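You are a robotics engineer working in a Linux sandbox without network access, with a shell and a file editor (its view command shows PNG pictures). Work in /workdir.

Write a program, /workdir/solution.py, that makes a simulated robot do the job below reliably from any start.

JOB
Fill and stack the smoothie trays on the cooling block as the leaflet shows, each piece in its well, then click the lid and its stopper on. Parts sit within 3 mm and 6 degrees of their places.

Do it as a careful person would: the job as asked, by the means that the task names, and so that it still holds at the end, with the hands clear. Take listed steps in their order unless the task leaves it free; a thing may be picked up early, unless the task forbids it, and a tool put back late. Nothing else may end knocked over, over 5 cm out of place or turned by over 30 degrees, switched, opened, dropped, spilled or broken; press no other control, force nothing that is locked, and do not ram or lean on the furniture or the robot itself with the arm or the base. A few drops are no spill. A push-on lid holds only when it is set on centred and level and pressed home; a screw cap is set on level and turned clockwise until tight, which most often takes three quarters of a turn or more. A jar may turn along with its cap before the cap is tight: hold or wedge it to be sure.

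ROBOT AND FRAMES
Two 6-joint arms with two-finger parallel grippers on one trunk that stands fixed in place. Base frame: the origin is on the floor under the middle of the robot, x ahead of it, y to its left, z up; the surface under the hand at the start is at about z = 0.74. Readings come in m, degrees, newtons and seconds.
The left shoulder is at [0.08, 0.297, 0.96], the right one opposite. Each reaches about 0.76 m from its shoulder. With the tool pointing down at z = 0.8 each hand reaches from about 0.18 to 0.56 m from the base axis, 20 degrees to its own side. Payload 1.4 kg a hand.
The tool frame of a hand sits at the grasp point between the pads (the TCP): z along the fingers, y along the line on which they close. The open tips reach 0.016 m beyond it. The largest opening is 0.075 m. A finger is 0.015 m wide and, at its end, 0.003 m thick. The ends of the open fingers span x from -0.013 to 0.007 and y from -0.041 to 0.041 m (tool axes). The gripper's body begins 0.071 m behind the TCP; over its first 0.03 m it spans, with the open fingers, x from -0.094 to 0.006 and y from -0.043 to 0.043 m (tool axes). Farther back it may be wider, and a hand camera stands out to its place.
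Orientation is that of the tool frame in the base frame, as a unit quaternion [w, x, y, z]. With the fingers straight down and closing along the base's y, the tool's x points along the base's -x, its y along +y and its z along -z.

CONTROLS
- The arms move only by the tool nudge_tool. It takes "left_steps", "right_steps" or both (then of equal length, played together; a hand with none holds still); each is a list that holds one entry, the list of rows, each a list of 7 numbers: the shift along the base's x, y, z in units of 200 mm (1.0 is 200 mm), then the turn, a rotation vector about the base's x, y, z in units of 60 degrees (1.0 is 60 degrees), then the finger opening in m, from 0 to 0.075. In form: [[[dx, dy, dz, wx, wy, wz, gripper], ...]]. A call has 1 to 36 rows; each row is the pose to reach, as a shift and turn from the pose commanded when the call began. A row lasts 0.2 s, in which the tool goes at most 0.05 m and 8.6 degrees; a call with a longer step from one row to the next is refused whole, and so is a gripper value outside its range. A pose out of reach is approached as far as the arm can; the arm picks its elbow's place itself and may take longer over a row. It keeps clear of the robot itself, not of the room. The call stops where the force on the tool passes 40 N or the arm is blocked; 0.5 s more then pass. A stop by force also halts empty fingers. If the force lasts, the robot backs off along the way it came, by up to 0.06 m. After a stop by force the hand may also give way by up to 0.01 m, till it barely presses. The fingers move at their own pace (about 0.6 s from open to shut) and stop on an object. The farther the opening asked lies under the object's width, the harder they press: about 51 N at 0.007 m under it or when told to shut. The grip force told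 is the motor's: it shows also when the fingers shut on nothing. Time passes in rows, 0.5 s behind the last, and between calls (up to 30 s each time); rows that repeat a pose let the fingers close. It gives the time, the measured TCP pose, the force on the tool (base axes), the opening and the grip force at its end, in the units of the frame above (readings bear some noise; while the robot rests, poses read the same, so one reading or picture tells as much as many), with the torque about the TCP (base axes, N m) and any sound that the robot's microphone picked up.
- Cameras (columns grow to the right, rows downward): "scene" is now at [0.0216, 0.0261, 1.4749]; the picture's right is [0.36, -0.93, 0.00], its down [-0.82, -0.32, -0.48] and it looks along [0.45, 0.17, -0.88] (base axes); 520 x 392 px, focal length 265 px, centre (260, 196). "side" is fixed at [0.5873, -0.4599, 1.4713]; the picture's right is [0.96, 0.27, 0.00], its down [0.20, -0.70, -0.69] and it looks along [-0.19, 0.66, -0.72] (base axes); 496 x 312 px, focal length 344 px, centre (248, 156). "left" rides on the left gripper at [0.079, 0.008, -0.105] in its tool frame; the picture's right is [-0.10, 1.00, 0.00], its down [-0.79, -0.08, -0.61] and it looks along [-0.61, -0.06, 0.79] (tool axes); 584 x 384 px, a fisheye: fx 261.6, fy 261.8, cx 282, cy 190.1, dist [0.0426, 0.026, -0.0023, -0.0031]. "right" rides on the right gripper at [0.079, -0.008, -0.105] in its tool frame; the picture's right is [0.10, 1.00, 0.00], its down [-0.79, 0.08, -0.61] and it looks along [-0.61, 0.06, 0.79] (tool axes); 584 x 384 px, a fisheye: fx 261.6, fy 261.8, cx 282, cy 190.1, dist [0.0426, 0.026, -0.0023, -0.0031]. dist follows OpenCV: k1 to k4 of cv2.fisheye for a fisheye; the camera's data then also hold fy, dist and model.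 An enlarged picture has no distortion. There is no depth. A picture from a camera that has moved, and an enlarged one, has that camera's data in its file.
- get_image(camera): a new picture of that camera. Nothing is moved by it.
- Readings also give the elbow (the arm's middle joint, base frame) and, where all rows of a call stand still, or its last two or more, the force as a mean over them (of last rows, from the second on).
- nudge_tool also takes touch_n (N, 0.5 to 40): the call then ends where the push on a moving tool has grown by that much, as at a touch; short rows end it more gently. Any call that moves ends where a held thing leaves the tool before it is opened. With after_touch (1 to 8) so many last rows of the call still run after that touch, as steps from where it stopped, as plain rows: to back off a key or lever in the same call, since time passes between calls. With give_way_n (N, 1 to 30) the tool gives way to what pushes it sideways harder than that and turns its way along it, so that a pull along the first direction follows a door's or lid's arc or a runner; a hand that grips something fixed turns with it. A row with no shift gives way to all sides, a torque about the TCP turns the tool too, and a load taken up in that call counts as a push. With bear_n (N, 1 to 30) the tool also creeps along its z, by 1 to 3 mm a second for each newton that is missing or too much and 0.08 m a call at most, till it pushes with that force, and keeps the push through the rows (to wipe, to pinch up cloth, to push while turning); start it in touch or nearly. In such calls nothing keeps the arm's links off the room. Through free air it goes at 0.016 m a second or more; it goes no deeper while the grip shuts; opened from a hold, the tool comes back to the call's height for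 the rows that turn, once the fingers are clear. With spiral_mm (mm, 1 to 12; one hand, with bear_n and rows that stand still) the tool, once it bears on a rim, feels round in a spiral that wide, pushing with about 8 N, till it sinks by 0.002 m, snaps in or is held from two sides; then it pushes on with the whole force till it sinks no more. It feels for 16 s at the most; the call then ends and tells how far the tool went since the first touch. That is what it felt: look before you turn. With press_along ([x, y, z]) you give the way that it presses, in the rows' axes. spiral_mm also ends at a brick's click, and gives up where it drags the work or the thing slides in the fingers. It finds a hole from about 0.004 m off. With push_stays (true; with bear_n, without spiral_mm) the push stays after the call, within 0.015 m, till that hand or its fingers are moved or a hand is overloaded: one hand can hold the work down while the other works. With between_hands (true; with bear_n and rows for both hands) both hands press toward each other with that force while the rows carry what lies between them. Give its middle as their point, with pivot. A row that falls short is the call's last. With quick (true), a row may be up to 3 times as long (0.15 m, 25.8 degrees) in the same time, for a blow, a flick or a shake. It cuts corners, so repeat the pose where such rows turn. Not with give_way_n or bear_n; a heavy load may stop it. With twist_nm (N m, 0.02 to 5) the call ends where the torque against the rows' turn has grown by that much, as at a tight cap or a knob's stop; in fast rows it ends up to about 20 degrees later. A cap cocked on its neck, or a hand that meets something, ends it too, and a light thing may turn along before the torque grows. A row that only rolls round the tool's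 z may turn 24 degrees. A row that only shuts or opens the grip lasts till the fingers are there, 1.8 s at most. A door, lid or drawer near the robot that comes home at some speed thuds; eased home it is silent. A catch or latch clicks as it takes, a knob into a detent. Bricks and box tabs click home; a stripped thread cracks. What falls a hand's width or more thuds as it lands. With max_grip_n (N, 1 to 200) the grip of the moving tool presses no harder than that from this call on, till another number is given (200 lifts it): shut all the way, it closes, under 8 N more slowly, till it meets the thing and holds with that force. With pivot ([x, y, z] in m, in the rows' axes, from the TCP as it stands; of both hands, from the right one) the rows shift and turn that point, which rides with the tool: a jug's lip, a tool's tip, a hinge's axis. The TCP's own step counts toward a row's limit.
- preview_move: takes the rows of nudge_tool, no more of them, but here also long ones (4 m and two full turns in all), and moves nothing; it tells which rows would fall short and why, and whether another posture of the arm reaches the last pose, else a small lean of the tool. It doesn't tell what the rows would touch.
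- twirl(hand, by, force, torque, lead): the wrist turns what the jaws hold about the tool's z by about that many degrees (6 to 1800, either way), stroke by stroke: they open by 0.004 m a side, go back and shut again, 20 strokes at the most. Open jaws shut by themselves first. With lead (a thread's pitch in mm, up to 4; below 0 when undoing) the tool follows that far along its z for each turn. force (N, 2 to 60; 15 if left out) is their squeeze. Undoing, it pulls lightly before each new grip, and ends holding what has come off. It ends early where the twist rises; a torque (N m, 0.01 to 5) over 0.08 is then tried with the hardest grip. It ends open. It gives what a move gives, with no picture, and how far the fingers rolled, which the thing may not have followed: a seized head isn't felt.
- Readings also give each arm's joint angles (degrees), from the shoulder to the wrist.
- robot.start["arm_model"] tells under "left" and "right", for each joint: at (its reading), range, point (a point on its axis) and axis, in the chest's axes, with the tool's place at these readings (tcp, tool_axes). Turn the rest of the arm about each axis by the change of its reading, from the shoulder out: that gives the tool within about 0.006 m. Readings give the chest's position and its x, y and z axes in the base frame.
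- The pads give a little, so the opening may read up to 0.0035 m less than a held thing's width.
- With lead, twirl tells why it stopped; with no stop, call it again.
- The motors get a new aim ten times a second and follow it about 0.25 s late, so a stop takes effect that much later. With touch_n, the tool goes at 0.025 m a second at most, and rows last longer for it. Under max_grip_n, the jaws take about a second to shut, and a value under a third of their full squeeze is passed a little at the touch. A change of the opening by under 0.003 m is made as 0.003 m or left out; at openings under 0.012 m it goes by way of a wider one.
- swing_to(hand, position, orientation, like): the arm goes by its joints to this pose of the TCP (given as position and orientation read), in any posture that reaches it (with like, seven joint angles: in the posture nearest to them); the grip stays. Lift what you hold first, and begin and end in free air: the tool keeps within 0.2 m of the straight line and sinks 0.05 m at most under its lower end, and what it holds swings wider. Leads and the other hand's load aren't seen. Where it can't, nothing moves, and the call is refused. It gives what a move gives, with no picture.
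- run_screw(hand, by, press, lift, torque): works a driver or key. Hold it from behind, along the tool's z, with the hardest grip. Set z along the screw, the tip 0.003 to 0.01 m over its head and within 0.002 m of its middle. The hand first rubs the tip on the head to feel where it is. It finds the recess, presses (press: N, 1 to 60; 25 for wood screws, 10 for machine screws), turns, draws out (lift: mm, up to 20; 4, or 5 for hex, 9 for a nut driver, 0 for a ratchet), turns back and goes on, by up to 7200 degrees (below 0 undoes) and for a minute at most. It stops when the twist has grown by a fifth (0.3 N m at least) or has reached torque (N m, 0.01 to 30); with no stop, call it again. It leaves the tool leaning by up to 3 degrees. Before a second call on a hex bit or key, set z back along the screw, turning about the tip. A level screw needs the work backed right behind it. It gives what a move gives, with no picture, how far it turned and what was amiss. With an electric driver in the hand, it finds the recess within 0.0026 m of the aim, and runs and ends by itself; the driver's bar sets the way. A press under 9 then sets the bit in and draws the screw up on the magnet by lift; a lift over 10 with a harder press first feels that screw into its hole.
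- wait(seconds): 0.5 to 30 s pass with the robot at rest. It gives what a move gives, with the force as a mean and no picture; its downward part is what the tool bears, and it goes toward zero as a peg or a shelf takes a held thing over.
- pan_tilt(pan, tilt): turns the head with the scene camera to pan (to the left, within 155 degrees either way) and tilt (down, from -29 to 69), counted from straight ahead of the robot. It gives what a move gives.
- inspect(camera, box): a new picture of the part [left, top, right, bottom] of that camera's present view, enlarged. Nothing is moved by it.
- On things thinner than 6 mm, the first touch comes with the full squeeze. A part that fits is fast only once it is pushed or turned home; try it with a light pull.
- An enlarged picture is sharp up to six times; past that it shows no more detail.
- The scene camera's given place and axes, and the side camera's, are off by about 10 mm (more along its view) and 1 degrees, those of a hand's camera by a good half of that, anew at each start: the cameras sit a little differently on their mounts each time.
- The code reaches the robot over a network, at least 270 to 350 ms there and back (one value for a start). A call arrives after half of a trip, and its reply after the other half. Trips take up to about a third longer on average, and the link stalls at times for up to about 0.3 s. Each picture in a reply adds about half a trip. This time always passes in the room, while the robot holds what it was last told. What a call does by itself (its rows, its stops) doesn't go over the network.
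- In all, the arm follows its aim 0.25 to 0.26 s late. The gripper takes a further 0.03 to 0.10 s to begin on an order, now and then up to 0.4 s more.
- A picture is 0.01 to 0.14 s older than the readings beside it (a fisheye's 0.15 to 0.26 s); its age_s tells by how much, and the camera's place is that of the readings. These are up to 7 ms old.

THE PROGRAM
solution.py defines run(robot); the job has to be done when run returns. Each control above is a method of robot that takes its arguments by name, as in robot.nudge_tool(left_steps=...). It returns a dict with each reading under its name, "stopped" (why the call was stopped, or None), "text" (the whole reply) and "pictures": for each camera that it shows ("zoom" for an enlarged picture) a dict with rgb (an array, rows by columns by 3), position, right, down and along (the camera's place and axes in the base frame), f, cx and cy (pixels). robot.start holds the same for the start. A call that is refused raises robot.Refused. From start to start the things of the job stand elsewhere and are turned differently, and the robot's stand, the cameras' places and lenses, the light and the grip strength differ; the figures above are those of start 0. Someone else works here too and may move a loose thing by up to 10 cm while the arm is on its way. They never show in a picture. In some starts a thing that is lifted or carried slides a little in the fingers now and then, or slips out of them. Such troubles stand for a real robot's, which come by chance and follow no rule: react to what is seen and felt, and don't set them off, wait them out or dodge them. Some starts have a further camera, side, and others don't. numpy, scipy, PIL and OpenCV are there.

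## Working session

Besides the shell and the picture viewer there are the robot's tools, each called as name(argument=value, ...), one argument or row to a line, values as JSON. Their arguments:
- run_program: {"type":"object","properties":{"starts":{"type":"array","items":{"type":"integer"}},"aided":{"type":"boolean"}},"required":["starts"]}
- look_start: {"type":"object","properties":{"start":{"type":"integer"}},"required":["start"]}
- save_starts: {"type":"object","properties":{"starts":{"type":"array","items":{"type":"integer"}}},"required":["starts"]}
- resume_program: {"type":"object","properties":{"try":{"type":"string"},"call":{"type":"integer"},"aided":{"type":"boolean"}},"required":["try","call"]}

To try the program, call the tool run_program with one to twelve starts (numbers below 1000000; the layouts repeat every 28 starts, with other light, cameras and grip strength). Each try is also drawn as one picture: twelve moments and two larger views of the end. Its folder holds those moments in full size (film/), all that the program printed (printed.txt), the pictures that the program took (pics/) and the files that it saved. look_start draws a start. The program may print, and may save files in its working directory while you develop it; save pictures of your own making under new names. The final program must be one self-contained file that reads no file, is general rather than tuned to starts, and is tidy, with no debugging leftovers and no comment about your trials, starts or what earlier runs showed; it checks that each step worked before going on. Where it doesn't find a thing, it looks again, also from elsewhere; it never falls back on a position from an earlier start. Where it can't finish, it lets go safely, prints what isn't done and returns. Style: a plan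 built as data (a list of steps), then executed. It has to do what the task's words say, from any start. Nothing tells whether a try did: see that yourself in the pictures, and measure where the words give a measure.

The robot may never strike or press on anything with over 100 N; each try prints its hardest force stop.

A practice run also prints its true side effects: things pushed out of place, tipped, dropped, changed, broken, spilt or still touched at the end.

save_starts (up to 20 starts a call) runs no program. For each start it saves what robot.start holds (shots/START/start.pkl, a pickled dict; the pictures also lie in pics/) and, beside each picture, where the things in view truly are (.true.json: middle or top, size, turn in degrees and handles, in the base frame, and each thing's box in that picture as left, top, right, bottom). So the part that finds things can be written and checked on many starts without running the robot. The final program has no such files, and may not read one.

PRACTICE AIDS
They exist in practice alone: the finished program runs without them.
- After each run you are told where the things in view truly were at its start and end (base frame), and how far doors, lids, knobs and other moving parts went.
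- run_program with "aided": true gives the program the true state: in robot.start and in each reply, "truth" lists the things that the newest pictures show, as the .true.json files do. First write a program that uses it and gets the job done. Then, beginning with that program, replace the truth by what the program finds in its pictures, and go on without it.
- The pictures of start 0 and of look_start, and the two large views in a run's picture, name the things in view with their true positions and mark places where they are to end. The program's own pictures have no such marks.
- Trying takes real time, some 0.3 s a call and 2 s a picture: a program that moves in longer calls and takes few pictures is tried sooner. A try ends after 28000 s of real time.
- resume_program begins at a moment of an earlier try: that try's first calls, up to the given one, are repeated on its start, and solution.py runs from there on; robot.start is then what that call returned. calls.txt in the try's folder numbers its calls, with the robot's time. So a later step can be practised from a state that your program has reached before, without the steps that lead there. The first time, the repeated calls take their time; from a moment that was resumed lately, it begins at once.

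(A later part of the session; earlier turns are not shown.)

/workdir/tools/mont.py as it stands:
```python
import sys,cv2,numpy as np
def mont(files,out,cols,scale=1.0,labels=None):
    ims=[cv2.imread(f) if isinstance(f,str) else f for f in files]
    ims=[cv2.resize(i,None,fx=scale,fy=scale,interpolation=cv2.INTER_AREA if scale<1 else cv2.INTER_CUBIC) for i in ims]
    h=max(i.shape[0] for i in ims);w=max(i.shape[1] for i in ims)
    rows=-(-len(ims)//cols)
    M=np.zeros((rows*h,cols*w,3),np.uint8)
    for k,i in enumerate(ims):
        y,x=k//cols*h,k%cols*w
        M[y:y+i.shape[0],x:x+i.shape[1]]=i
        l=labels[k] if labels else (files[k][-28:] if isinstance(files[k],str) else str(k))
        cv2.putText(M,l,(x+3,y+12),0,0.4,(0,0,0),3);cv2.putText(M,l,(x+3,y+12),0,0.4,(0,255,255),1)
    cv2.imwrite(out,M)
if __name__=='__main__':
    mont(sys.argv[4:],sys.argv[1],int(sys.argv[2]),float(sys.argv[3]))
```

run_program(
  starts=[426,427,428,429,430,431,432,433,434,435,436,437],
)

```text
start 426: the program ran to its end; ended at 1534 s after 804 calls; force stops 0; side effects: none; picture: runs/051_start426/film.png
truly, at the start (base frame, m): cooling block middle [0.339, 0.123, 0.755], turned -170.0 degrees; yellow freezer tray middle [0.453, 0.503, 0.768], turned -90.0 degrees; banana round middle [0.332, -0.187, 0.76], turned 10.0 degrees; banana round middle [0.421, -0.257, 0.76], turned -120.0 degrees; banana round middle [0.332, -0.072, 0.76], turned 11.0 degrees; large date middle [0.278, -0.05, 0.758], turned 160.0 degrees; large date middle [0.38, -0.103, 0.758], turned -79.0 degrees; green freezer tray middle [0.417, 0.315, 0.768], turned 0.0 degrees; banana round middle [0.332, -0.018, 0.76], turned 11.0 degrees; dried apricot middle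 [0.277, -0.131, 0.758], turned -10.0 degrees; banana round middle [0.276, -0.24, 0.76], turned -16.0 degrees; brazil nut middle [0.332, -0.26, 0.758], turned 116.0 degrees; brazil nut middle [0.386, -0.188, 0.758], turned 1.0 degrees; pink freezer tray middle [0.293, 0.504, 0.768], turned -90.0 degrees; dried apricot middle [0.222, -0.105, 0.751], turned 56.0 degrees; banana round middle [0.276, -0.184, 0.76], turned -11.0 degrees
truly, at the end (base frame, m): cooling block middle [0.339, 0.123, 0.755], turned -170.0 degrees; yellow freezer tray middle [0.338, 0.122, 0.783], turned -171.0 degrees; banana round middle [0.281, 0.139, 0.813], turned 85.0 degrees; banana round middle [0.393, 0.103, 0.813], turned -43.0 degrees; banana round middle [0.282, 0.139, 0.782], turned 133.0 degrees; large date middle [0.294, 0.085, 0.78], turned -171.0 degrees; large date middle [0.381, 0.157, 0.842], turned 10.0 degrees; green freezer tray middle [0.338, 0.121, 0.814], turned 9.0 degrees; banana round middle [0.338, 0.122, 0.782], turned -41.0 degrees; dried apricot middle [0.337, 0.122, 0.811], turned -104.0 degrees; banana round middle [0.337, 0.121, 0.844], turned -55.0 degrees; brazil nut middle [0.294, 0.086, 0.811], turned -171.0 degrees; brazil nut middle [0.382, 0.157, 0.811], turned 9.0 degrees; pink freezer tray middle [0.337, 0.121, 0.845], turned -171.0 degrees; dried apricot middle [0.392, 0.103, 0.842], turned -147.0 degrees; banana round middle [0.395, 0.102, 0.782], turned -23.0 degrees
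stopper on the lid: the stopper did not click
All steps are done.

start 427: the program ran to its end; ended at 2010 s after 1066 calls; force stops 0; side effects: none; picture: runs/051_start427/film.png
truly, at the start (base frame, m): cooling block middle [0.534, 0.237, 0.755], turned -83.0 degrees; yellow freezer tray middle [0.616, 0.614, 0.768], turned 155.0 degrees; banana round middle [0.432, -0.086, 0.76], turned 10.0 degrees; banana round middle [0.455, -0.031, 0.76], turned 54.0 degrees; banana round middle [0.432, 0.029, 0.76], turned 11.0 degrees; large date middle [0.361, 0.033, 0.758], turned 25.0 degrees; large date middle [0.641, -0.165, 0.758], turned 102.0 degrees; green freezer tray middle [0.54, 0.432, 0.768], turned 0.0 degrees; banana round middle [0.428, 0.114, 0.76], turned -84.0 degrees; dried apricot middle [0.377, -0.03, 0.758], turned -10.0 degrees; banana round middle [0.376, -0.14, 0.76], turned -16.0 degrees; brazil nut middle [0.557, -0.121, 0.758], turned -97.0 degrees; brazil nut middle [0.319, -0.144, 0.749], turned -59.0 degrees; pink freezer tray middle [0.415, 0.62, 0.768], turned -90.0 degrees; dried apricot middle [0.504, -0.147, 0.758], turned -133.0 degrees; banana round middle [0.5, 0.023, 0.76], turned 89.0 degrees
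truly, at the end (base frame, m): cooling block middle [0.532, 0.238, 0.755], turned -82.0 degrees; yellow freezer tray middle [0.531, 0.238, 0.783], turned 98.0 degrees; banana round middle [0.51, 0.182, 0.813], turned 4.0 degrees; banana round middle [0.53, 0.238, 0.844], turned 91.0 degrees; banana round middle [0.552, 0.293, 0.782], turned 40.0 degrees; large date middle [0.566, 0.193, 0.78], turned 97.0 degrees; large date middle [0.564, 0.193, 0.842], turned -83.0 degrees; green freezer tray middle [0.531, 0.238, 0.814], turned -83.0 degrees; banana round middle [0.533, 0.239, 0.782], turned -92.0 degrees; dried apricot middle [0.511, 0.182, 0.842], turned 16.0 degrees; banana round middle [0.551, 0.295, 0.813], turned 25.0 degrees; brazil nut middle [0.565, 0.192, 0.811], turned 98.0 degrees; brazil nut middle [0.495, 0.283, 0.811], turned 96.0 degrees; pink freezer tray middle [0.53, 0.238, 0.845], turned -83.0 degrees; dried apricot middle [0.55, 0.292, 0.842], turned -68.0 degrees; banana round middle [0.511, 0.182, 0.782], turned -178.0 degrees
nut in the green tray (long 1): the right arm did not get there: stopped in row 10 (right hand): the arm was blocked (hand on something outside); the commanded pose is now the measured one
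All steps are done.

start 428: the program ran to its end; ended at 1800 s after 972 calls; force stops 0; side effects: none; picture: runs/051_start428/film.png
truly, at the start (base frame, m): cooling block middle [0.425, 0.282, 0.755], turned 100.0 degrees; yellow freezer tray middle [0.475, 0.67, 0.768], turned -90.0 degrees; banana round middle [0.332, -0.036, 0.76], turned 10.0 degrees; banana round middle [0.329, 0.022, 0.76], turned 13.0 degrees; banana round middle [0.332, 0.079, 0.76], turned 11.0 degrees; large date middle [0.384, 0.02, 0.758], turned -8.0 degrees; large date middle [0.385, 0.077, 0.758], turned 0.0 degrees; green freezer tray middle [0.332, 0.494, 0.768], turned 0.0 degrees; banana round middle [0.332, 0.132, 0.76], turned 11.0 degrees; dried apricot middle [0.277, 0.019, 0.758], turned -10.0 degrees; banana round middle [0.438, -0.083, 0.76], turned 79.0 degrees; brazil nut middle [0.385, -0.09, 0.758], turned -1.0 degrees; brazil nut middle [0.386, -0.038, 0.758], turned 1.0 degrees; pink freezer tray middle [0.297, 0.706, 0.768], turned -72.0 degrees; dried apricot middle [0.225, 0.063, 0.753], turned 84.0 degrees; banana round middle [0.214, -0.037, 0.755], turned 39.0 degrees
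truly, at the end (base frame, m): cooling block middle [0.425, 0.282, 0.755], turned 100.0 degrees; yellow freezer tray middle [0.425, 0.283, 0.783], turned -80.0 degrees; banana round middle [0.443, 0.34, 0.813], turned 68.0 degrees; banana round middle [0.443, 0.338, 0.782], turned 52.0 degrees; banana round middle [0.407, 0.226, 0.782], turned 49.0 degrees; large date middle [0.389, 0.329, 0.842], turned -80.0 degrees; large date middle [0.462, 0.239, 0.78], turned -79.0 degrees; green freezer tray middle [0.425, 0.283, 0.814], turned -80.0 degrees; banana round middle [0.425, 0.283, 0.782], turned 22.0 degrees; dried apricot middle [0.407, 0.228, 0.842], turned 52.0 degrees; banana round middle [0.426, 0.284, 0.844], turned 116.0 degrees; brazil nut middle [0.387, 0.329, 0.811], turned -81.0 degrees; brazil nut middle [0.463, 0.24, 0.811], turned -79.0 degrees; pink freezer tray middle [0.426, 0.284, 0.845], turned -80.0 degrees; dried apricot middle [0.443, 0.34, 0.842], turned 3.0 degrees; banana round middle [0.407, 0.228, 0.813], turned -142.0 degrees
apricot in the pink tray (round 2): the fingers did not get round the apricot
All steps are done.

start 429: the program ran to its end; ended at 2178 s after 1134 calls; force stops 0; side effects: none; picture: runs/051_start429/film.png
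truly, at the start (base frame, m): cooling block middle [0.553, 0.241, 0.755], turned -97.0 degrees; yellow freezer tray middle [0.575, 0.62, 0.768], turned -90.0 degrees; banana round middle [0.432, -0.086, 0.76], turned 10.0 degrees; banana round middle [0.429, -0.028, 0.76], turned 13.0 degrees; banana round middle [0.384, 0.131, 0.75], turned -9.0 degrees; large date middle [0.484, -0.03, 0.758], turned -8.0 degrees; large date middle [0.485, 0.027, 0.758], turned 0.0 degrees; green freezer tray middle [0.54, 0.432, 0.768], turned 0.0 degrees; banana round middle [0.432, 0.082, 0.76], turned 11.0 degrees; dried apricot middle [0.409, 0.02, 0.758], turned 174.0 degrees; banana round middle [0.336, -0.143, 0.76], turned -4.0 degrees; brazil nut middle [0.516, -0.141, 0.758], turned -146.0 degrees; brazil nut middle [0.486, -0.088, 0.758], turned 1.0 degrees; pink freezer tray middle [0.415, 0.62, 0.768], turned -90.0 degrees; dried apricot middle [0.345, 0.03, 0.758], turned -142.0 degrees; banana round middle [0.376, -0.084, 0.76], turned -11.0 degrees
truly, at the end (base frame, m): cooling block middle [0.553, 0.241, 0.755], turned -97.0 degrees; yellow freezer tray middle [0.553, 0.242, 0.783], turned -98.0 degrees; banana round middle [0.517, 0.196, 0.813], turned 39.0 degrees; banana round middle [0.586, 0.29, 0.782], turned 70.0 degrees; banana round middle [0.52, 0.193, 0.782], turned 71.0 degrees; large date middle [0.574, 0.192, 0.842], turned 84.0 degrees; large date middle [0.53, 0.298, 0.842], turned 83.0 degrees; green freezer tray middle [0.552, 0.242, 0.814], turned -98.0 degrees; banana round middle [0.553, 0.242, 0.782], turned 32.0 degrees; dried apricot middle [0.518, 0.195, 0.842], turned -136.0 degrees; banana round middle [0.551, 0.245, 0.844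], turned 50.0 degrees; brazil nut middle [0.528, 0.295, 0.811], turned -98.0 degrees; brazil nut middle [0.574, 0.189, 0.811], turned 83.0 degrees; pink freezer tray middle [0.552, 0.243, 0.845], turned -98.0 degrees; dried apricot middle [0.586, 0.293, 0.842], turned -78.0 degrees; banana round middle [0.584, 0.291, 0.813], turned 41.0 degrees
All steps are done.

start 430: the program ran to its end; ended at 2041 s after 1072 calls; force stops 0; side effects: none; picture: runs/051_start430/film.png
truly, at the start (base frame, m): cooling block middle [0.432, 0.194, 0.755], turned -6.0 degrees; yellow freezer tray middle [0.469, 0.563, 0.768], turned -91.0 degrees; banana round middle [0.211, -0.183, 0.755], turned -103.0 degrees; banana round middle [0.329, -0.079, 0.76], turned 13.0 degrees; banana round middle [0.332, -0.022, 0.76], turned 11.0 degrees; large date middle [0.446, -0.19, 0.758], turned 173.0 degrees; large date middle [0.385, -0.023, 0.758], turned 0.0 degrees; green freezer tray middle [0.43, 0.376, 0.768], turned -1.0 degrees; banana round middle [0.332, 0.032, 0.76], turned 11.0 degrees; dried apricot middle [0.277, -0.081, 0.758], turned -10.0 degrees; banana round middle [0.306, -0.193, 0.76], turned -130.0 degrees; brazil nut middle [0.225, -0.125, 0.748], turned -88.0 degrees; brazil nut middle [0.387, -0.17, 0.758], turned 173.0 degrees; pink freezer tray middle [0.263, 0.449, 0.768], turned -92.0 degrees; dried apricot middle [0.274, -0.024, 0.758], turned -18.0 degrees; banana round middle [0.386, -0.072, 0.76], turned 48.0 degrees
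truly, at the end (base frame, m): cooling block middle [0.432, 0.194, 0.755], turned -6.0 degrees; yellow freezer tray middle [0.433, 0.195, 0.783], turned 174.0 degrees; banana round middle [0.432, 0.195, 0.844], turned -139.0 degrees; banana round middle [0.483, 0.162, 0.782], turned 60.0 degrees; banana round middle [0.385, 0.226, 0.782], turned 84.0 degrees; large date middle [0.485, 0.218, 0.842], turned -6.0 degrees; large date middle [0.379, 0.172, 0.78], turned -6.0 degrees; green freezer tray middle [0.433, 0.195, 0.814], turned -6.0 degrees; banana round middle [0.432, 0.194, 0.782], turned 57.0 degrees; dried apricot middle [0.48, 0.162, 0.842], turned 42.0 degrees; banana round middle [0.482, 0.163, 0.813], turned -34.0 degrees; brazil nut middle [0.38, 0.17, 0.811], turned 174.0 degrees; brazil nut middle [0.484, 0.218, 0.811], turned 174.0 degrees; pink freezer tray middle [0.432, 0.195, 0.845], turned 174.0 degrees; dried apricot middle [0.386, 0.228, 0.842], turned 6.0 degrees; banana round middle [0.384, 0.227, 0.813], turned 126.0 degrees
banana in the yellow tray (round 2): the fingers did not get round the banana
All steps are done.

start 431: the program ran to its end; ended at 1257 s after 653 calls; force stops 0; side effects: none; picture: runs/051_start431/film.png
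truly, at the start (base frame, m): cooling block middle [0.488, 0.183, 0.755], turned 99.0 degrees; yellow freezer tray middle [0.624, 0.566, 0.768], turned -90.0 degrees; banana round middle [0.482, -0.137, 0.76], turned 10.0 degrees; banana round middle [0.479, -0.079, 0.76], turned 13.0 degrees; banana round middle [0.595, -0.167, 0.76], turned 177.0 degrees; large date middle [0.534, -0.08, 0.758], turned -8.0 degrees; large date middle [0.535, -0.023, 0.758], turned 0.0 degrees; green freezer tray middle [0.484, 0.385, 0.768], turned 1.0 degrees; banana round middle [0.482, 0.032, 0.76], turned 11.0 degrees; dried apricot middle [0.48, -0.024, 0.758], turned -170.0 degrees; banana round middle [0.372, -0.154, 0.755], turned 91.0 degrees; brazil nut middle [0.698, -0.223, 0.758], turned 62.0 degrees; brazil nut middle [0.432, -0.188, 0.758], turned 100.0 degrees; pink freezer tray middle [0.464, 0.566, 0.768], turned -90.0 degrees; dried apricot middle [0.424, -0.024, 0.758], turned -18.0 degrees; banana round middle [0.426, -0.134, 0.76], turned -11.0 degrees
truly, at the end (base frame, m): cooling block middle [0.488, 0.183, 0.755], turned 99.0 degrees; yellow freezer tray middle [0.487, 0.182, 0.783], turned -81.0 degrees; banana round middle [0.483, -0.134, 0.76], turned 11.0 degrees; banana round middle [0.467, 0.127, 0.782], turned 31.0 degrees; banana round middle [0.596, -0.163, 0.76], turned 178.0 degrees; large date middle [0.534, -0.077, 0.758], turned -7.0 degrees; large date middle [0.523, 0.138, 0.78], turned -81.0 degrees; green freezer tray middle [0.487, 0.182, 0.814], turned -81.0 degrees; banana round middle [0.487, 0.182, 0.782], turned 21.0 degrees; dried apricot middle [0.479, -0.022, 0.758], turned -169.0 degrees; banana round middle [0.373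, -0.154, 0.755], turned 92.0 degrees; brazil nut middle [0.71, -0.228, 0.749], turned 26.0 degrees; brazil nut middle [0.523, 0.137, 0.811], turned 99.0 degrees; pink freezer tray middle [0.464, 0.566, 0.768], turned -90.0 degrees; dried apricot middle [0.423, -0.023, 0.758], turned -17.0 degrees; banana round middle [0.506, 0.238, 0.782], turned 43.0 degrees
nut in the green tray (long 2): the fingers did not close on the nut
nut in the green tray (long 2): no nut is within reach
nut in the green tray (long 2): the fingers did not close on the nut
nut in the green tray (long 2): no nut is within reach
nut in the green tray (long 2): the right arm did not get there: stopped in row 7 (right hand): the held thing left the tool; the commanded pose is now the measured one
nut in the green tray (long 2): no nut is within reach
nut in the green tray (long 2): no nut is within reach
nut in the green tray (long 2): no nut is within reach
nut in the green tray (long 2): no nut is within reach
nut in the green tray (long 2): no nut is within reach
nut in the green tray (long 2): no nut is within reach
nut in the green tray (long 2): no nut is within reach
nut in the green tray (long 2): no nut is within reach
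nut in the green tray (long 2): the fingers did not get round the nut
nut in the green tray (long 2): no nut is within reach
nut in the green tray (long 2): no nut is within reach
nut in the green tray (long 2): no nut is within reach
nut in the green tray (long 2): no nut is within reach
Not done: nut in the green tray (long 2); apricot in the green tray (middle); banana in the green tray (round 1); banana in the green tray (round 2); pink tray on the green tray; date in the pink tray (long 1); date in the pink tray (long 2); banana in the pink tray (middle); apricot in the pink tray (round 1); apricot in the pink tray (round 2); lid on the pink tray; stopper on the lid

start 432: the program ran to its end; ended at 1650 s after 932 calls; force stops 0; side effects: none; picture: runs/051_start432/film.png
truly, at the start (base frame, m): cooling block middle [0.331, 0.264, 0.755], turned 177.0 degrees; yellow freezer tray middle [0.464, 0.644, 0.768], turned -92.0 degrees; banana round middle [0.332, -0.036, 0.76], turned 10.0 degrees; banana round middle [0.272, -0.092, 0.76], turned 165.0 degrees; banana round middle [0.332, 0.079, 0.76], turned 11.0 degrees; large date middle [0.384, 0.02, 0.758], turned -8.0 degrees; large date middle [0.39, 0.086, 0.758], turned 129.0 degrees; green freezer tray middle [0.402, 0.443, 0.768], turned -9.0 degrees; banana round middle [0.332, 0.132, 0.76], turned 11.0 degrees; dried apricot middle [0.277, 0.019, 0.758], turned -10.0 degrees; banana round middle [0.221, -0.005, 0.755], turned 133.0 degrees; brazil nut middle [0.569, -0.129, 0.749], turned 56.0 degrees; brazil nut middle [0.386, -0.038, 0.758], turned 1.0 degrees; pink freezer tray middle [0.304, 0.648, 0.768], turned -92.0 degrees; dried apricot middle [0.274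, 0.076, 0.758], turned -18.0 degrees; banana round middle [0.276, -0.034, 0.76], turned -11.0 degrees
truly, at the end (base frame, m): cooling block middle [0.331, 0.264, 0.755], turned 177.0 degrees; yellow freezer tray middle [0.331, 0.265, 0.783], turned 177.0 degrees; banana round middle [0.381, 0.234, 0.782], turned -105.0 degrees; banana round middle [0.28, 0.295, 0.813], turned 90.0 degrees; banana round middle [0.281, 0.295, 0.782], turned -11.0 degrees; large date middle [0.279, 0.239, 0.78], turned -3.0 degrees; large date middle [0.381, 0.29, 0.78], turned 176.0 degrees; green freezer tray middle [0.33, 0.265, 0.814], turned -3.0 degrees; banana round middle [0.331, 0.264, 0.782], turned 70.0 degrees; dried apricot middle [0.379, 0.235, 0.842], turned 119.0 degrees; banana round middle [0.329, 0.266, 0.844], turned 13.0 degrees; brazil nut middle [0.381, 0.291, 0.811], turned -4.0 degrees; brazil nut middle [0.279, 0.24, 0.811], turned -4.0 degrees; pink freezer tray middle [0.33, 0.266, 0.845], turned 177.0 degrees; dried apricot middle [0.28, 0.296, 0.842], turned -2.0 degrees; banana round middle [0.379, 0.236, 0.813], turned -5.0 degrees
All steps are done.

start 433: the program ran to its end; ended at 2114 s after 1103 calls; force stops 0; side effects: none; picture: runs/051_start433/film.png
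truly, at the start (base frame, m): cooling block middle [0.515, 0.194, 0.755], turned -88.0 degrees; yellow freezer tray middle [0.575, 0.57, 0.768], turned -90.0 degrees; banana round middle [0.432, -0.136, 0.76], turned 10.0 degrees; banana round middle [0.429, -0.078, 0.76], turned 13.0 degrees; banana round middle [0.432, -0.021, 0.76], turned 11.0 degrees; large date middle [0.484, -0.08, 0.758], turned -8.0 degrees; large date middle [0.485, -0.023, 0.758], turned 0.0 degrees; green freezer tray middle [0.54, 0.382, 0.768], turned 0.0 degrees; banana round middle [0.482, 0.043, 0.76], turned 69.0 degrees; dried apricot middle [0.377, -0.08, 0.758], turned -10.0 degrees; banana round middle [0.371, -0.21, 0.76], turned 165.0 degrees; brazil nut middle [0.529, -0.182, 0.758], turned -139.0 degrees; brazil nut middle [0.486, -0.138, 0.758], turned 1.0 degrees; pink freezer tray middle [0.415, 0.57, 0.768], turned -90.0 degrees; dried apricot middle [0.558, 0.032, 0.758], turned -2.0 degrees; banana round middle [0.337, -0.151, 0.76], turned 29.0 degrees
truly, at the end (base frame, m): cooling block middle [0.515, 0.194, 0.755], turned -88.0 degrees; yellow freezer tray middle [0.514, 0.194, 0.783], turned -88.0 degrees; banana round middle [0.536, 0.246, 0.813], turned 61.0 degrees; banana round middle [0.537, 0.246, 0.782], turned 44.0 degrees; banana round middle [0.488, 0.14, 0.782], turned 61.0 degrees; large date middle [0.543, 0.143, 0.842], turned -89.0 degrees; large date middle [0.482, 0.242, 0.78], turned -87.0 degrees; green freezer tray middle [0.513, 0.193, 0.814], turned -88.0 degrees; banana round middle [0.513, 0.194, 0.782], turned 94.0 degrees; dried apricot middle [0.487, 0.14, 0.842], turned 29.0 degrees; banana round middle [0.513, 0.193, 0.844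], turned 161.0 degrees; brazil nut middle [0.483, 0.243, 0.811], turned -88.0 degrees; brazil nut middle [0.544, 0.143, 0.811], turned -85.0 degrees; pink freezer tray middle [0.513, 0.192, 0.845], turned -88.0 degrees; dried apricot middle [0.539, 0.246, 0.842], turned 29.0 degrees; banana round middle [0.488, 0.141, 0.813], turned 76.0 degrees
banana in the pink tray (middle): the fingers did not get round the banana
All steps are done.

start 434: the program ran to its end; ended at 1928 s after 1026 calls; force stops 0; side effects: none; picture: runs/051_start434/film.png
truly, at the start (base frame, m): cooling block middle [0.534, 0.189, 0.755], turned 160.0 degrees; yellow freezer tray middle [0.575, 0.57, 0.768], turned -90.0 degrees; banana round middle [0.432, -0.137, 0.76], turned 10.0 degrees; banana round middle [0.429, -0.079, 0.76], turned 13.0 degrees; banana round middle [0.432, -0.022, 0.76], turned 11.0 degrees; large date middle [0.524, -0.154, 0.758], turned 4.0 degrees; large date middle [0.485, -0.023, 0.758], turned 0.0 degrees; green freezer tray middle [0.536, 0.399, 0.768], turned -2.0 degrees; banana round middle [0.432, 0.032, 0.76], turned 11.0 degrees; dried apricot middle [0.377, -0.081, 0.758], turned -10.0 degrees; banana round middle [0.323, -0.152, 0.755], turned 174.0 degrees; brazil nut middle [0.519, -0.208, 0.758], turned -69.0 degrees; brazil nut middle [0.437, -0.203, 0.758], turned 155.0 degrees; pink freezer tray middle [0.415, 0.57, 0.768], turned -90.0 degrees; dried apricot middle [0.374, -0.024, 0.758], turned -18.0 degrees; banana round middle [0.376, -0.134, 0.76], turned -11.0 degrees
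truly, at the end (base frame, m): cooling block middle [0.534, 0.189, 0.755], turned 160.0 degrees; yellow freezer tray middle [0.534, 0.19, 0.783], turned 160.0 degrees; banana round middle [0.532, 0.192, 0.844], turned 61.0 degrees; banana round middle [0.571, 0.147, 0.782], turned 34.0 degrees; banana round middle [0.494, 0.233, 0.782], turned 24.0 degrees; large date middle [0.477, 0.182, 0.842], turned -22.0 degrees; large date middle [0.477, 0.18, 0.78], turned -20.0 degrees; green freezer tray middle [0.534, 0.19, 0.814], turned -21.0 degrees; banana round middle [0.534, 0.19, 0.782], turned 42.0 degrees; dried apricot middle [0.493, 0.235, 0.842], turned -100.0 degrees; banana round middle [0.573, 0.148, 0.813], turned -93.0 degrees; brazil nut middle [0.478, 0.181, 0.811], turned -21.0 degrees; brazil nut middle [0.591, 0.2, 0.811], turned -20.0 degrees; pink freezer tray middle [0.534, 0.191, 0.845], turned 159.0 degrees; dried apricot middle [0.535, 0.191, 0.811], turned 8.0 degrees; banana round middle [0.496, 0.234, 0.813], turned 75.0 degrees
All steps are done.

start 435: the program ran to its end; ended at 1910 s after 1017 calls; force stops 0; side effects: none; picture: runs/051_start435/film.png
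truly, at the start (base frame, m): cooling block middle [0.456, 0.102, 0.755], turned -178.0 degrees; yellow freezer tray middle [0.525, 0.47, 0.768], turned -90.0 degrees; banana round middle [0.328, -0.277, 0.76], turned 12.0 degrees; banana round middle [0.348, -0.224, 0.76], turned -8.0 degrees; banana round middle [0.382, -0.122, 0.76], turned 11.0 degrees; large date middle [0.434, -0.18, 0.758], turned -8.0 degrees; large date middle [0.435, -0.123, 0.758], turned 0.0 degrees; green freezer tray middle [0.49, 0.282, 0.768], turned 0.0 degrees; banana round middle [0.382, -0.068, 0.76], turned 11.0 degrees; dried apricot middle [0.271, -0.202, 0.751], turned -16.0 degrees; banana round middle [0.272, -0.267, 0.755], turned -126.0 degrees; brazil nut middle [0.435, -0.29, 0.758], turned -1.0 degrees; brazil nut middle [0.58, -0.313, 0.758], turned 166.0 degrees; pink freezer tray middle [0.356, 0.532, 0.768], turned -72.0 degrees; dried apricot middle [0.324, -0.149, 0.758], turned 96.0 degrees; banana round middle [0.441, -0.238, 0.76], turned 116.0 degrees
truly, at the end (base frame, m): cooling block middle [0.457, 0.102, 0.755], turned -178.0 degrees; yellow freezer tray middle [0.457, 0.101, 0.783], turned -178.0 degrees; banana round middle [0.51, 0.077, 0.813], turned 10.0 degrees; banana round middle [0.509, 0.077, 0.782], turned 27.0 degrees; banana round middle [0.405, 0.126, 0.782], turned 25.0 degrees; large date middle [0.408, 0.069, 0.842], turned 1.0 degrees; large date middle [0.408, 0.07, 0.78], turned 2.0 degrees; green freezer tray middle [0.458, 0.1, 0.814], turned 2.0 degrees; banana round middle [0.457, 0.101, 0.782], turned 22.0 degrees; dried apricot middle [0.511, 0.074, 0.842], turned 103.0 degrees; banana round middle [0.457, 0.099, 0.844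], turned 177.0 degrees; brazil nut middle [0.506, 0.131, 0.811], turned -178.0 degrees; brazil nut middle [0.408, 0.07, 0.811], turned -179.0 degrees; pink freezer tray middle [0.457, 0.1, 0.845], turned -178.0 degrees; dried apricot middle [0.404, 0.125, 0.842], turned 104.0 degrees; banana round middle [0.405, 0.125, 0.813], turned 171.0 degrees
stopper on the lid: the stopper is no longer where it was
All steps are done.

start 436: the program ran to its end; ended at 1644 s after 863 calls; force stops 0; side effects: none; picture: runs/051_start436/film.png
truly, at the start (base frame, m): cooling block middle [0.347, 0.09, 0.755], turned 18.0 degrees; yellow freezer tray middle [0.523, 0.47, 0.768], turned -14.0 degrees; banana round middle [0.332, -0.237, 0.76], turned 10.0 degrees; banana round middle [0.329, -0.179, 0.76], turned 13.0 degrees; banana round middle [0.332, -0.122, 0.76], turned 11.0 degrees; large date middle [0.384, -0.18, 0.758], turned -8.0 degrees; large date middle [0.385, -0.123, 0.758], turned 0.0 degrees; green freezer tray middle [0.44, 0.282, 0.768], turned 0.0 degrees; banana round middle [0.332, -0.068, 0.76], turned 11.0 degrees; dried apricot middle [0.277, -0.181, 0.758], turned -10.0 degrees; banana round middle [0.276, -0.29, 0.76], turned -16.0 degrees; brazil nut middle [0.385, -0.29, 0.758], turned -1.0 degrees; brazil nut middle [0.386, -0.238, 0.758], turned 1.0 degrees; pink freezer tray middle [0.315, 0.47, 0.768], turned -90.0 degrees; dried apricot middle [0.274, -0.124, 0.758], turned -18.0 degrees; banana round middle [0.276, -0.234, 0.76], turned -11.0 degrees
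truly, at the end (base frame, m): cooling block middle [0.347, 0.09, 0.755], turned 18.0 degrees; yellow freezer tray middle [0.347, 0.089, 0.783], turned 18.0 degrees; banana round middle [0.289, 0.096, 0.813], turned -37.0 degrees; banana round middle [0.289, 0.098, 0.782], turned -44.0 degrees; banana round middle [0.404, 0.08, 0.782], turned -8.0 degrees; large date middle [0.386, 0.128, 0.842], turned 18.0 degrees; large date middle [0.386, 0.132, 0.78], turned 18.0 degrees; green freezer tray middle [0.346, 0.088, 0.814], turned 18.0 degrees; banana round middle [0.346, 0.088, 0.782], turned -80.0 degrees; dried apricot middle [0.289, 0.097, 0.842], turned -1.0 degrees; banana round middle [0.348, 0.087, 0.844], turned -53.0 degrees; brazil nut middle [0.385, 0.131, 0.811], turned 18.0 degrees; brazil nut middle [0.307, 0.046, 0.811], turned 18.0 degrees; pink freezer tray middle [0.347, 0.088, 0.845], turned -163.0 degrees; dried apricot middle [0.346, 0.088, 0.811], turned 50.0 degrees; banana round middle [0.404, 0.078, 0.813], turned 125.0 degrees
All steps are done.

start 437: the program ran to its end; ended at 1743 s after 916 calls; force stops 0; side effects: none; picture: runs/051_start437/film.png
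truly, at the start (base frame, m): cooling block middle [0.431, 0.138, 0.755], turned -78.0 degrees; yellow freezer tray middle [0.484, 0.522, 0.768], turned -2.0 degrees; banana round middle [0.332, -0.187, 0.76], turned 10.0 degrees; banana round middle [0.437, -0.254, 0.76], turned 15.0 degrees; banana round middle [0.332, -0.072, 0.76], turned 11.0 degrees; large date middle [0.384, -0.13, 0.758], turned -8.0 degrees; large date middle [0.385, -0.073, 0.758], turned 0.0 degrees; green freezer tray middle [0.421, 0.34, 0.768], turned -3.0 degrees; banana round middle [0.332, -0.018, 0.76], turned 11.0 degrees; dried apricot middle [0.277, -0.131, 0.758], turned -10.0 degrees; banana round middle [0.276, -0.24, 0.76], turned -16.0 degrees; brazil nut middle [0.392, -0.251, 0.758], turned -95.0 degrees; brazil nut middle [0.386, -0.188, 0.758], turned 1.0 degrees; pink freezer tray middle [0.306, 0.534, 0.768], turned -93.0 degrees; dried apricot middle [0.274, -0.074, 0.758], turned -18.0 degrees; banana round middle [0.276, -0.184, 0.76], turned -11.0 degrees
truly, at the end (base frame, m): cooling block middle [0.431, 0.138, 0.755], turned -78.0 degrees; yellow freezer tray middle [0.43, 0.139, 0.783], turned -78.0 degrees; banana round middle [0.444, 0.197, 0.813], turned 90.0 degrees; banana round middle [0.416, 0.084, 0.813], turned 44.0 degrees; banana round middle [0.445, 0.196, 0.782], turned 118.0 degrees; large date middle [0.467, 0.098, 0.842], turned -77.0 degrees; large date middle [0.391, 0.182, 0.78], turned -78.0 degrees; green freezer tray middle [0.429, 0.139, 0.814], turned -78.0 degrees; banana round middle [0.43, 0.139, 0.782], turned 55.0 degrees; dried apricot middle [0.443, 0.196, 0.842], turned 128.0 degrees; banana round middle [0.428, 0.14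, 0.844], turned 34.0 degrees; brazil nut middle [0.389, 0.182, 0.811], turned 103.0 degrees; brazil nut middle [0.468, 0.096, 0.811], turned -77.0 degrees; pink freezer tray middle [0.429, 0.14, 0.845], turned 102.0 degrees; dried apricot middle [0.429, 0.139, 0.811], turned 23.0 degrees; banana round middle [0.413, 0.082, 0.782], turned 53.0 degrees
apricot in the pink tray (round 1): the fingers did not get round the apricot
All steps are done.
```

```bash
cd /workdir; ls runs/051_start431; ls runs/051_start431/pics | wc -l; ls runs/051_start431/film; head -c 600 runs/051_start426/printed.txt; sed -n '300,330p' runs/051_start431/calls.txt | cut -c1-150; cat tools/t19.py tools/lib.py
```

```text
calls.txt
film
film.png
pics
printed.txt
solution.py
672
00_0s.png
01_32s.png
02_91s.png
03_133s.png
04_189s.png
05_301s.png
06_421s.png
07_654s.png
08_768s.png
09_904s.png
10_1120s.png
11_1257s.png
stopper on the lid: the stopper did not click
All steps are done.
300 556.2 s swing_to
301 556.6 s inspect
302 559.9 s nudge_tool
303 561.9 s nudge_tool
304 565.2 s nudge_tool
305 567.3 s nudge_tool
306 569.4 s nudge_tool
307 571.5 s nudge_tool
308 573.6 s nudge_tool
309 574.8 s nudge_tool
310 578.5 s nudge_tool
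311 581.1 s nudge_tool
312 581.5 s inspect
313 586.8 s nudge_tool
314 587.9 s swing_to
315 588.3 s inspect
316 588.9 s inspect
317 591.9 s nudge_tool
318 594.8 s nudge_tool
319 597.0 s nudge_tool
320 599.2 s nudge_tool
321 599.6 s inspect
322 600.3 s inspect
323 602.9 s nudge_tool
324 605.2 s nudge_tool
325 607.5 s nudge_tool
326 609.6 s nudge_tool
327 612.0 s nudge_tool
328 614.5 s nudge_tool
329 617.1 s nudge_tool
330 619.6 s nudge_tool
from lib import *
from types import SimpleNamespace as NS
def world(st):
    room=object.__new__(Room);room.__dict__.update({k:v for k,v in st['room'].items() if k!='table_edge'});room.phantoms=[];room.relays=st['room'].get('relays',st['room'].get('half_righted',[]));room.things=[Thing(*t) for t in st['things']];arms=[]
    for side,v in zip(ARM_BASES,st['arms']):c=Calibration(ARM_BASES[side],v[2]);c.values=v[0];arms.append(NS(side=side,calibration=c))
    return room,arms
if __name__=='__main__':
 for d in sys.argv[1:]:
  C,N=notes(d)
  for n,k in N:
    if 'state' in k:st=k['state']
    if k.get('msg','').startswith('===') :s0=st
    if k.get('who')=='resting':last=k
    if (k.get('msg','').startswith('approach') or 'within reach' in k.get('msg','')) and 'tray' not in k['msg'].split(' at ')[0].split(':')[-1] and tilt_of(last['pose'])>TOPPLED:
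        room,arms=world(s0);th=min(room.all(last['kind']),key=lambda t:norm(t.place-last['pose'][:3,3]));th.pose=room.top_up(last['pose']);out=''
        for it in range(4):
            g=min((best_grasp(a,Terrain(room,th),th,None,[]) for a in arms),key=lambda g:g.cost);room.things.remove(th)
            P,c=relay_poses(g,room);c=c+pose_costs(g.arm,Terrain(room),P@g.hold,g.opening);p=P[c.argmin()]
            out+=f' {np.arccos(th.pose[2,2])/DEG:.0f} [{g.arm.side[0]} w{g.width*1e3:.0f} c{g.cost:.0f} l{tilt_of(g.pose)/DEG:.0f} -> ({p[0,3]:.2f},{p[1,3]:.2f}) c{c.min():.0f} l{tilt_of(p@g.hold)/DEG:.0f}]';th.pose=p;room.things.append(th)
            if tilt_of(p)<45*DEG:break
        print(d[9:],n,th.kind,out,round(tilt_of(p)/DEG))
def at(d,n):
    C,N=notes(d);return (C,N,*world([k['state'] for m,k in N if 'state' in k and m<=n][-1]))
def lastpic(C,n,cam):return max(i for i in range(n+1) if C[i][0]=='inspect' and C[i][1]['camera']==cam)
def why(room,arms,th,top=6):
    import lib
    T=Terrain(room,th);taken,held,w,c=holds(th,0,0);P=th.pose@taken
    for a in arms:
        J=a.calibration.joints(P);m=joint_margin(J);ok=np.where(m>-3*DEG)[0];R=[]
        for i in ok:
            cr=T.crowding(P[i:i+1],hand_points(w[i]+GRIPS[th.kind].opening))[0]
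            rd=transform(a.calibration.base@forward(J[i]),np.vstack([PALM,HAND_CAMERA]));op=(rd[:,::2]-[PLATE_EDGE,PLATE_TOP]).max(-1).min()
            R.append((cr+25*((.024-op).clip(0)/.016)**2+c[i]+10*(m[i]<0),cr,op*1e3,w[i]*1e3,c[i],tilt_of(P[i])/DEG,*J[i]/DEG))
        print(a.side,len(ok));print(np.array(sorted(R)[:top]).round(0))
def track(d,a,b,zmin=.8):
    C,N=notes(d);prev={}
    for n in range(a,min(b,len(C))):
        out=[]
        for i,t in enumerate(C[n][2].get('truth') or []):
            key=(i,t['name']);v=(*np.round(np.array(t['centre'])*1e3).astype(int).tolist(),int(t['yaw']),int(t['tilt']))
            if t['centre'][2]>zmin and prev.get(key)!=v and (key in prev or t['size'][0]>.1):out.append(f"{t['name'].split()[0][:4]}{i}{v}".replace(' ',''))
            prev[key]=v
        if out:print(n,*out)
def grips(d,a,b):
    C,N=notes(d);out=[]
    for n in range(a,b+1):
        c=C[n]
        if c[0]=='nudge_tool':h='left' if 'left_steps' in c[1] else 'right';o=f"{c[1][h+'_steps'][0][-1][-1]*1e3:.1f}"
        elif c[0]=='swing_to':h=c[1]['hand'];o='SW'
        else:continue
        out.append(f"{n}:{o}>{c[2][h+'_finger_gap']*1e3:.1f}/{c[2][h+'_finger_force']}"+('!' if c[2]['stopped'] else ''))
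    print(d[9:],*out)
def lastshut(d,n):
    C,N=notes(d);return max(m for m,k in N if m<=n and k.get('msg','').startswith('shut'))
def gseq(d,a=0,b=9999,k=150):
    C,N=notes(d);out=[];t=0;prev=None
    for n,c in enumerate(C):
        if c[0]=='nudge_tool' and a<=n<=b:
            h='left' if 'left_steps' in c[1] else 'right';r=c[1][h+'_steps'][0];key=(h,r[-1][-1],c[2][h+'_finger_gap'])
            if key!=prev or 'max_grip_n' in c[1] or c[2]['stopped']:out.append(f"{'['+str(c[1]['max_grip_n'])+']' if 'max_grip_n' in c[1] else ''}{r[-1][-1]*1e3:.1f}>{c[2][h+'_finger_gap']*1e3:.1f}"+(f"/{c[2][h+'_finger_force']}" if c[2][h+'_finger_force']>.25 else '')+'!'*bool(c[2]['stopped']))
            prev=key
    print(d,len(out),*out[:k])
def stackmoves(d,a,b):
    C,N=notes(d);prev=None
    for n in range(a,b+1):
        T=C[n][2].get('truth') or [];M=[k['msg'][:24] for m,k in N if m==n and 'msg' in k and not k['msg'].startswith('settle')]
        S={t['name'][0]:(*np.round(np.array(t['centre'])*1e3).astype(int).tolist(),int(t['tilt'])) for t in T if t['size'][0]>.15 and t['name'][0] in 'cp'}
        P=np.array([t['centre'] for t in T if t['size'][0]<.05])
        if prev and len(P)==len(prev[1]):
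            mv=norm(P-prev[1],axis=1)*1e3;ds={k:tuple(np.subtract(v,prev[0][k]).tolist()) for k,v in S.items() if k in prev[0] and v!=prev[0][k]}
            if mv.max()>1.5 or ds or M:print(n,*M,C[n][2].get('heard') or '',str(ds).replace(' ',''),f'pieces {mv.mean():.1f}/{mv.max():.1f}')
        if T:prev=S,P
import glob,pickle,sys,time,json
for _f in sorted(glob.glob('/workdir/src/[a-z]_*.py')): exec(compile(open(_f).read(),_f,'exec'))
from mont import mont
np.set_printoptions(precision=2,suppress=True,linewidth=190)
CAST=np.array([-.055,.04])
def draw(view,shape,pose,im=None,col=(255,255,255)):
    if im is None: im=view.rgb[...,::-1].clip(0,255).astype(np.uint8).copy()
    P,N=samples(view,shape,pose)
    for u in view.project(P):cv2.circle(im,tuple(np.round(u).astype(int)),0,col,-1)
    return im
def crop(im,uv,r,size=240):
    M=np.array([[1,0,r-uv[0]],[0,1,r-uv[1]]],float)*size/(2*r);return cv2.warpAffine(im,M,(size,size))
def toolT(r,h):
    q=r[h+'_orientation'];return frame(r[h+'_position'],Rotation.from_quat([*q[1:],q[0]]).as_matrix())
def survey_logs():
    for f in sorted(glob.glob('/workdir/runs/007_*/log.pkl')):
        log=pickle.load(open(f,'rb'));Zs=[]
        for n,kw,r,c in log:
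            if 'left_position' in r:last=r
            if n=='get_image':tr=r['truth']
            if n=='inspect':Zs.append((kw['camera'],r['pictures']['zoom'],r.get('aim'),last))
        yield f.split('start')[-1][:-8],log[0][2],tr,Zs
def edge_pixels(v,sh,pose,reach=.001):
    P,N=outline_samples(v,sh.solids,pose,.001) if not sh.edges else edge_samples(v,sh.edges,pose);u=v.project(P);ok=v.shows(u);u,N=u[ok],N[ok];sc=v.scale(pose[:3,3])
    o,w=edge_candidates(v,sh,u,N,reach*sc,np.clip(.0008*sc,1.5,3.5));w=w*np.exp(-.5*(o/(reach*sc))**2);i=w.argmax(1);k=np.arange(len(i));ok=w[k,i]>.4
    return (u+N*o[k,i][:,None])[ok]
def sdist(v,solids,pose,u):
    ds=[]
    for so in solids:
        px=v.project(transform(pose,so));h=px[cv2.convexHull(px.astype(np.float32),returnPoints=False)[:,0]];n=unit((np.roll(h,-1,0)-h)[:,::-1]*[1,-1])
        ds.append((u@n.T-(h*n).sum(1)).max(1))
    return np.min(ds,0)/v.scale(pose[:3,3])
MD=np.r_[[1e3]*3,[1/DEG]*3]
def dif(a,b): return np.concatenate(difference(a,b))*MD
COLS=[(255,0,0),(0,160,0),(0,0,255),(0,0,0),(200,0,200),(0,160,255),(160,160,0)]
def plot(series,xr,yr,dx,dy,size=(420,280)):
    im=np.full((size[1],size[0],3),255,np.uint8);f=lambda x,y:(int((x-xr[0])/(xr[1]-xr[0])*size[0]),int((yr[1]-y)/(yr[1]-yr[0])*size[1]))
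    for x in np.arange(np.ceil(xr[0]/dx),xr[1]/dx)*dx:cv2.line(im,f(x,yr[0]),f(x,yr[1]),(220 if x else 120,)*3)
    for y in np.arange(np.ceil(yr[0]/dy),yr[1]/dy)*dy:cv2.line(im,f(xr[0],y),f(xr[1],y),(220 if y else 120,)*3)
    for k,(xs,ys) in enumerate(series):
        for x,y in zip(xs,ys):cv2.circle(im,f(x,y),2,COLS[k%7],-1)
    return cv2.rectangle(im,(0,0),(size[0]-1,size[1]-1),0)
def bundle(solids,d,colour,items,fr,sd=3,its=4):
    """items: list of (view,pose); each view gets its own pose within fr. d in mm."""
    d=np.array(d,float);d0=d.copy();poses=[p for v,p in items]
    for it in range(its):
        sh=Shape(colour,.02,solids(d));F=[fit([v],sh,p,fr,.004) for v,p in items];poses=[f.pose for f in F];U=[edge_pixels(v,sh,p,.001) for (v,_),p in zip(items,poses)]
        for _ in range(3):
            H=np.eye(len(d))/sd**2;g=(d-d0)/sd**2;RR=[];back=[]
            for (v,p0),p,u in zip(items,poses,U):
                r,J=derivative(lambda x:sdist(v,solids(d+x[6:]*1e3),moved(p,x[:3],x[3:6]),u)/.0002,np.zeros(6+len(d)),2e-5);J[:,6:]/=1e3;w=.3/(1+r*r)
                A=J.T@(J*w[:,None]);b=J.T@(w*r);A[:6,:6]+=np.diag(fr**-2);b[:6]+=dif(p,p0)/MD/fr**2;Ai=inv(A[:6,:6]);K=A[6:,:6]@Ai
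                H=H+A[6:,6:]-K@A[:6,6:];g=g+b[6:]-K@b[:6];RR.append(r);back.append((Ai@b[:6],K.T))
            st=-np.linalg.solve(H,g);d=d+st;poses=[moved(p,*(-a-K@st).reshape(2,3)) for p,(a,K) in zip(poses,back)]
    E=np.array([dif(p,p0) for p,(v,p0) in zip(poses,items)]);print(colour,len(items),d,'res',(np.median(abs(np.concatenate(RR)))*.2).round(3),'sup',np.percentile([f.support for f in F],[10,50]),'shift',E.mean(0)[:3],E.std(0)[:3]);return d,poses
def calls(d):
    f=open((d if d[0]=='/' else '/workdir/runs/'+d)+'/calls.pkl','rb');L=[]
    while 1:
        try:L.append(pickle.load(f))
        except Exception:return L
def unpack(r):
    r=dict(r);r['pictures']={k:{**p,'rgb':cv2.imdecode(p['rgb'],1)} for k,p in r.get('pictures',{}).items()};return r
class Replay:
    def __init__(s,L):s.L=[c for c in L if c[0]!='note'];s.start=unpack(s.L[0][2]);s.i=0
    def __getattr__(s,n):
        def f(**k):
            s.i+=1
            while s.L[s.i][0]!=n or s.L[s.i][1].get('camera')!=k.get('camera'):s.i+=1
            return unpack(s.L[s.i][2])
        return f
def qof(r,h):
    a=r[h+'_joint angles'];m=1 if h=='left' else -1;return np.array([-m*a[0],a[1],a[3],a[4],m*(a[5]-90),-m*a[6]])
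def show(d,a=0,b=9999):
    n=-1
    for c in calls(d):
        if c[0]=='note':
            if a<=n<=b and 'msg' in c[2]:print('   #',c[2]['msg'])
            continue
        n+=1
        if not a<=n<=b:continue
        if c[0]=='nudge_tool':
            h='left' if 'left_steps' in c[1] else 'right';r=c[2];rows=np.array(c[1][h+'_steps'][0]);f=lambda v,k=1:' '.join(f'{x:.{k}f}' for x in v)
            print(n,h[0],len(rows),'d',f(rows[-1,:3]*200),'| p',f(np.array(r[h+'_position'])*1e3),'| q',f(qof(r,h)),'| F',f(r[h+'_contact_force'],0),'| g',round(r[h+'_finger_gap']*1e3,1),r[h+'_finger_force'],r['stopped'] or '',r.get('sound',''))
        else:print(n,c[0],c[1].get('camera',''))
def pics(d,ns,cols=4,scale=.7,out='v/a.png'):
    L=[c for c in calls(d) if c[0]!='note'];ns=[n for n in ns if n<len(L) and L[n][2]['pictures']]
    mont([list(unpack(L[n][2])['pictures'].values())[0]['rgb'][...,::-1] for n in ns],out,cols,scale,[str(n) for n in ns])
def lags(d,h='left',a=0,b=9999):
    B=frame(ARM_BASES[h]);out=[];C=np.eye(4)
    for n,c in enumerate([c for c in calls(d) if c[0]!='note']):
        if c[0]=='swing_to' and c[1]['hand']==h:o=c[1]['orientation'];C=frame(c[1]['position'],Rotation.from_quat([*o[1:],o[0]]).as_matrix());row=np.zeros(6);k=0
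        elif c[0]=='nudge_tool' and h+'_steps' in c[1]:row=np.array(c[1][h+'_steps'][0][-1]);C=moved(C,row[:3]*.2,row[3:6]*60*DEG);k=len(c[1][h+'_steps'][0])
        else:continue
        if a<=n<=b:out.append((n,k,row[:3]*200,inverse(inv(B)@C)/DEG-qof(c[2],h),dif(C,toolT(c[2],h)),c[2]))
    return out
def log(d,a=0,b=99999,pat='',skip='^(settle|sits|calibrate)'):
    import re;n=-1
    for c in calls(d):
        if c[0]!='note':
            n+=1
            if a<=n<=b and not pat and (c[2].get('stopped') or c[2].get('heard')):print(n,'!!',(c[2]['stopped'] or '')[:70],c[2].get('heard'))
        elif a<=n<=b and 'msg' in c[2] and re.search(pat,c[2]['msg']) and (pat or not re.search(skip,c[2]['msg'])):print(n,c[2]['msg'])
def notes(d):
    n=-1;C=[];N=[]
    for c in calls(d):
        if c[0]!='note':n+=1;C.append(c)
        else:N.append((n,c[2]))
    return C,N
def viewof(C,n,pose,cast):return View(unpack(C[n][2])['pictures']['zoom'],pose,cast)
SH={s.colour:s for k,s in SHAPES.items() if k!='stopper'}
def fitpic(C,n,k,size=None):
    v=viewof(C,n,*k['view']);sh=SHAPES[k['kind']] if 'kind' in k else SH[k['colour']];im=draw(v,sh,k['pose'],draw(v,sh,k['start'],col=(255,0,0)));return im
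def fitpics(sel,cols=4,scale=.6):
    ims=[];lab=[]
    for d,ns in sel.items():
        C,N=notes(d)
        for n,k in N:
            if n in ns and 'view' in k:ims.append(fitpic(C,n,k));lab.append(f"{d[9:]}:{n} {k['sup']:.2f}")
    mont(ims,'v/a.png',cols,scale,lab)
def moves(d,thr=.004):
    """truth changes of things that are far from both TCPs or not held"""
    C,N=notes(d);prev=None;out=[]
    for n,c in enumerate(C):
        r=c[2]
        if 'left_position' in r:last=r
        t=r.get('truth')
        if not t:continue
        if prev and len(prev)==len(t):
            for a,b in zip(prev,t):
                dd=norm(np.subtract(a['centre'],b['centre']))
                held=any(l[h+'_finger_force']>1.5 and norm(np.subtract(l[h+'_position'],x['centre']))<b['size'][0] for h in('left','right') for l,x in((last,b),))
                if a['name']==b['name'] and dd>thr and not held:out.append(f"{n} t={last['time_s']:.0f} {b['name']} {a['centre']}->{b['centre']} tilt {b['tilt']}")
        prev=t
    return out
def head(d,k=75):
    f=open(f'runs/{d}/calls.pkl','rb');C=[];N=[]
    while len(C)<k:
        try:c=pickle.load(f)
        except EOFError:break
        (N.append((len(C)-1,c[2])) if c[0]=='note' else C.append(c))
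    return C,N
np.set_printoptions(linewidth=200,suppress=True)
```

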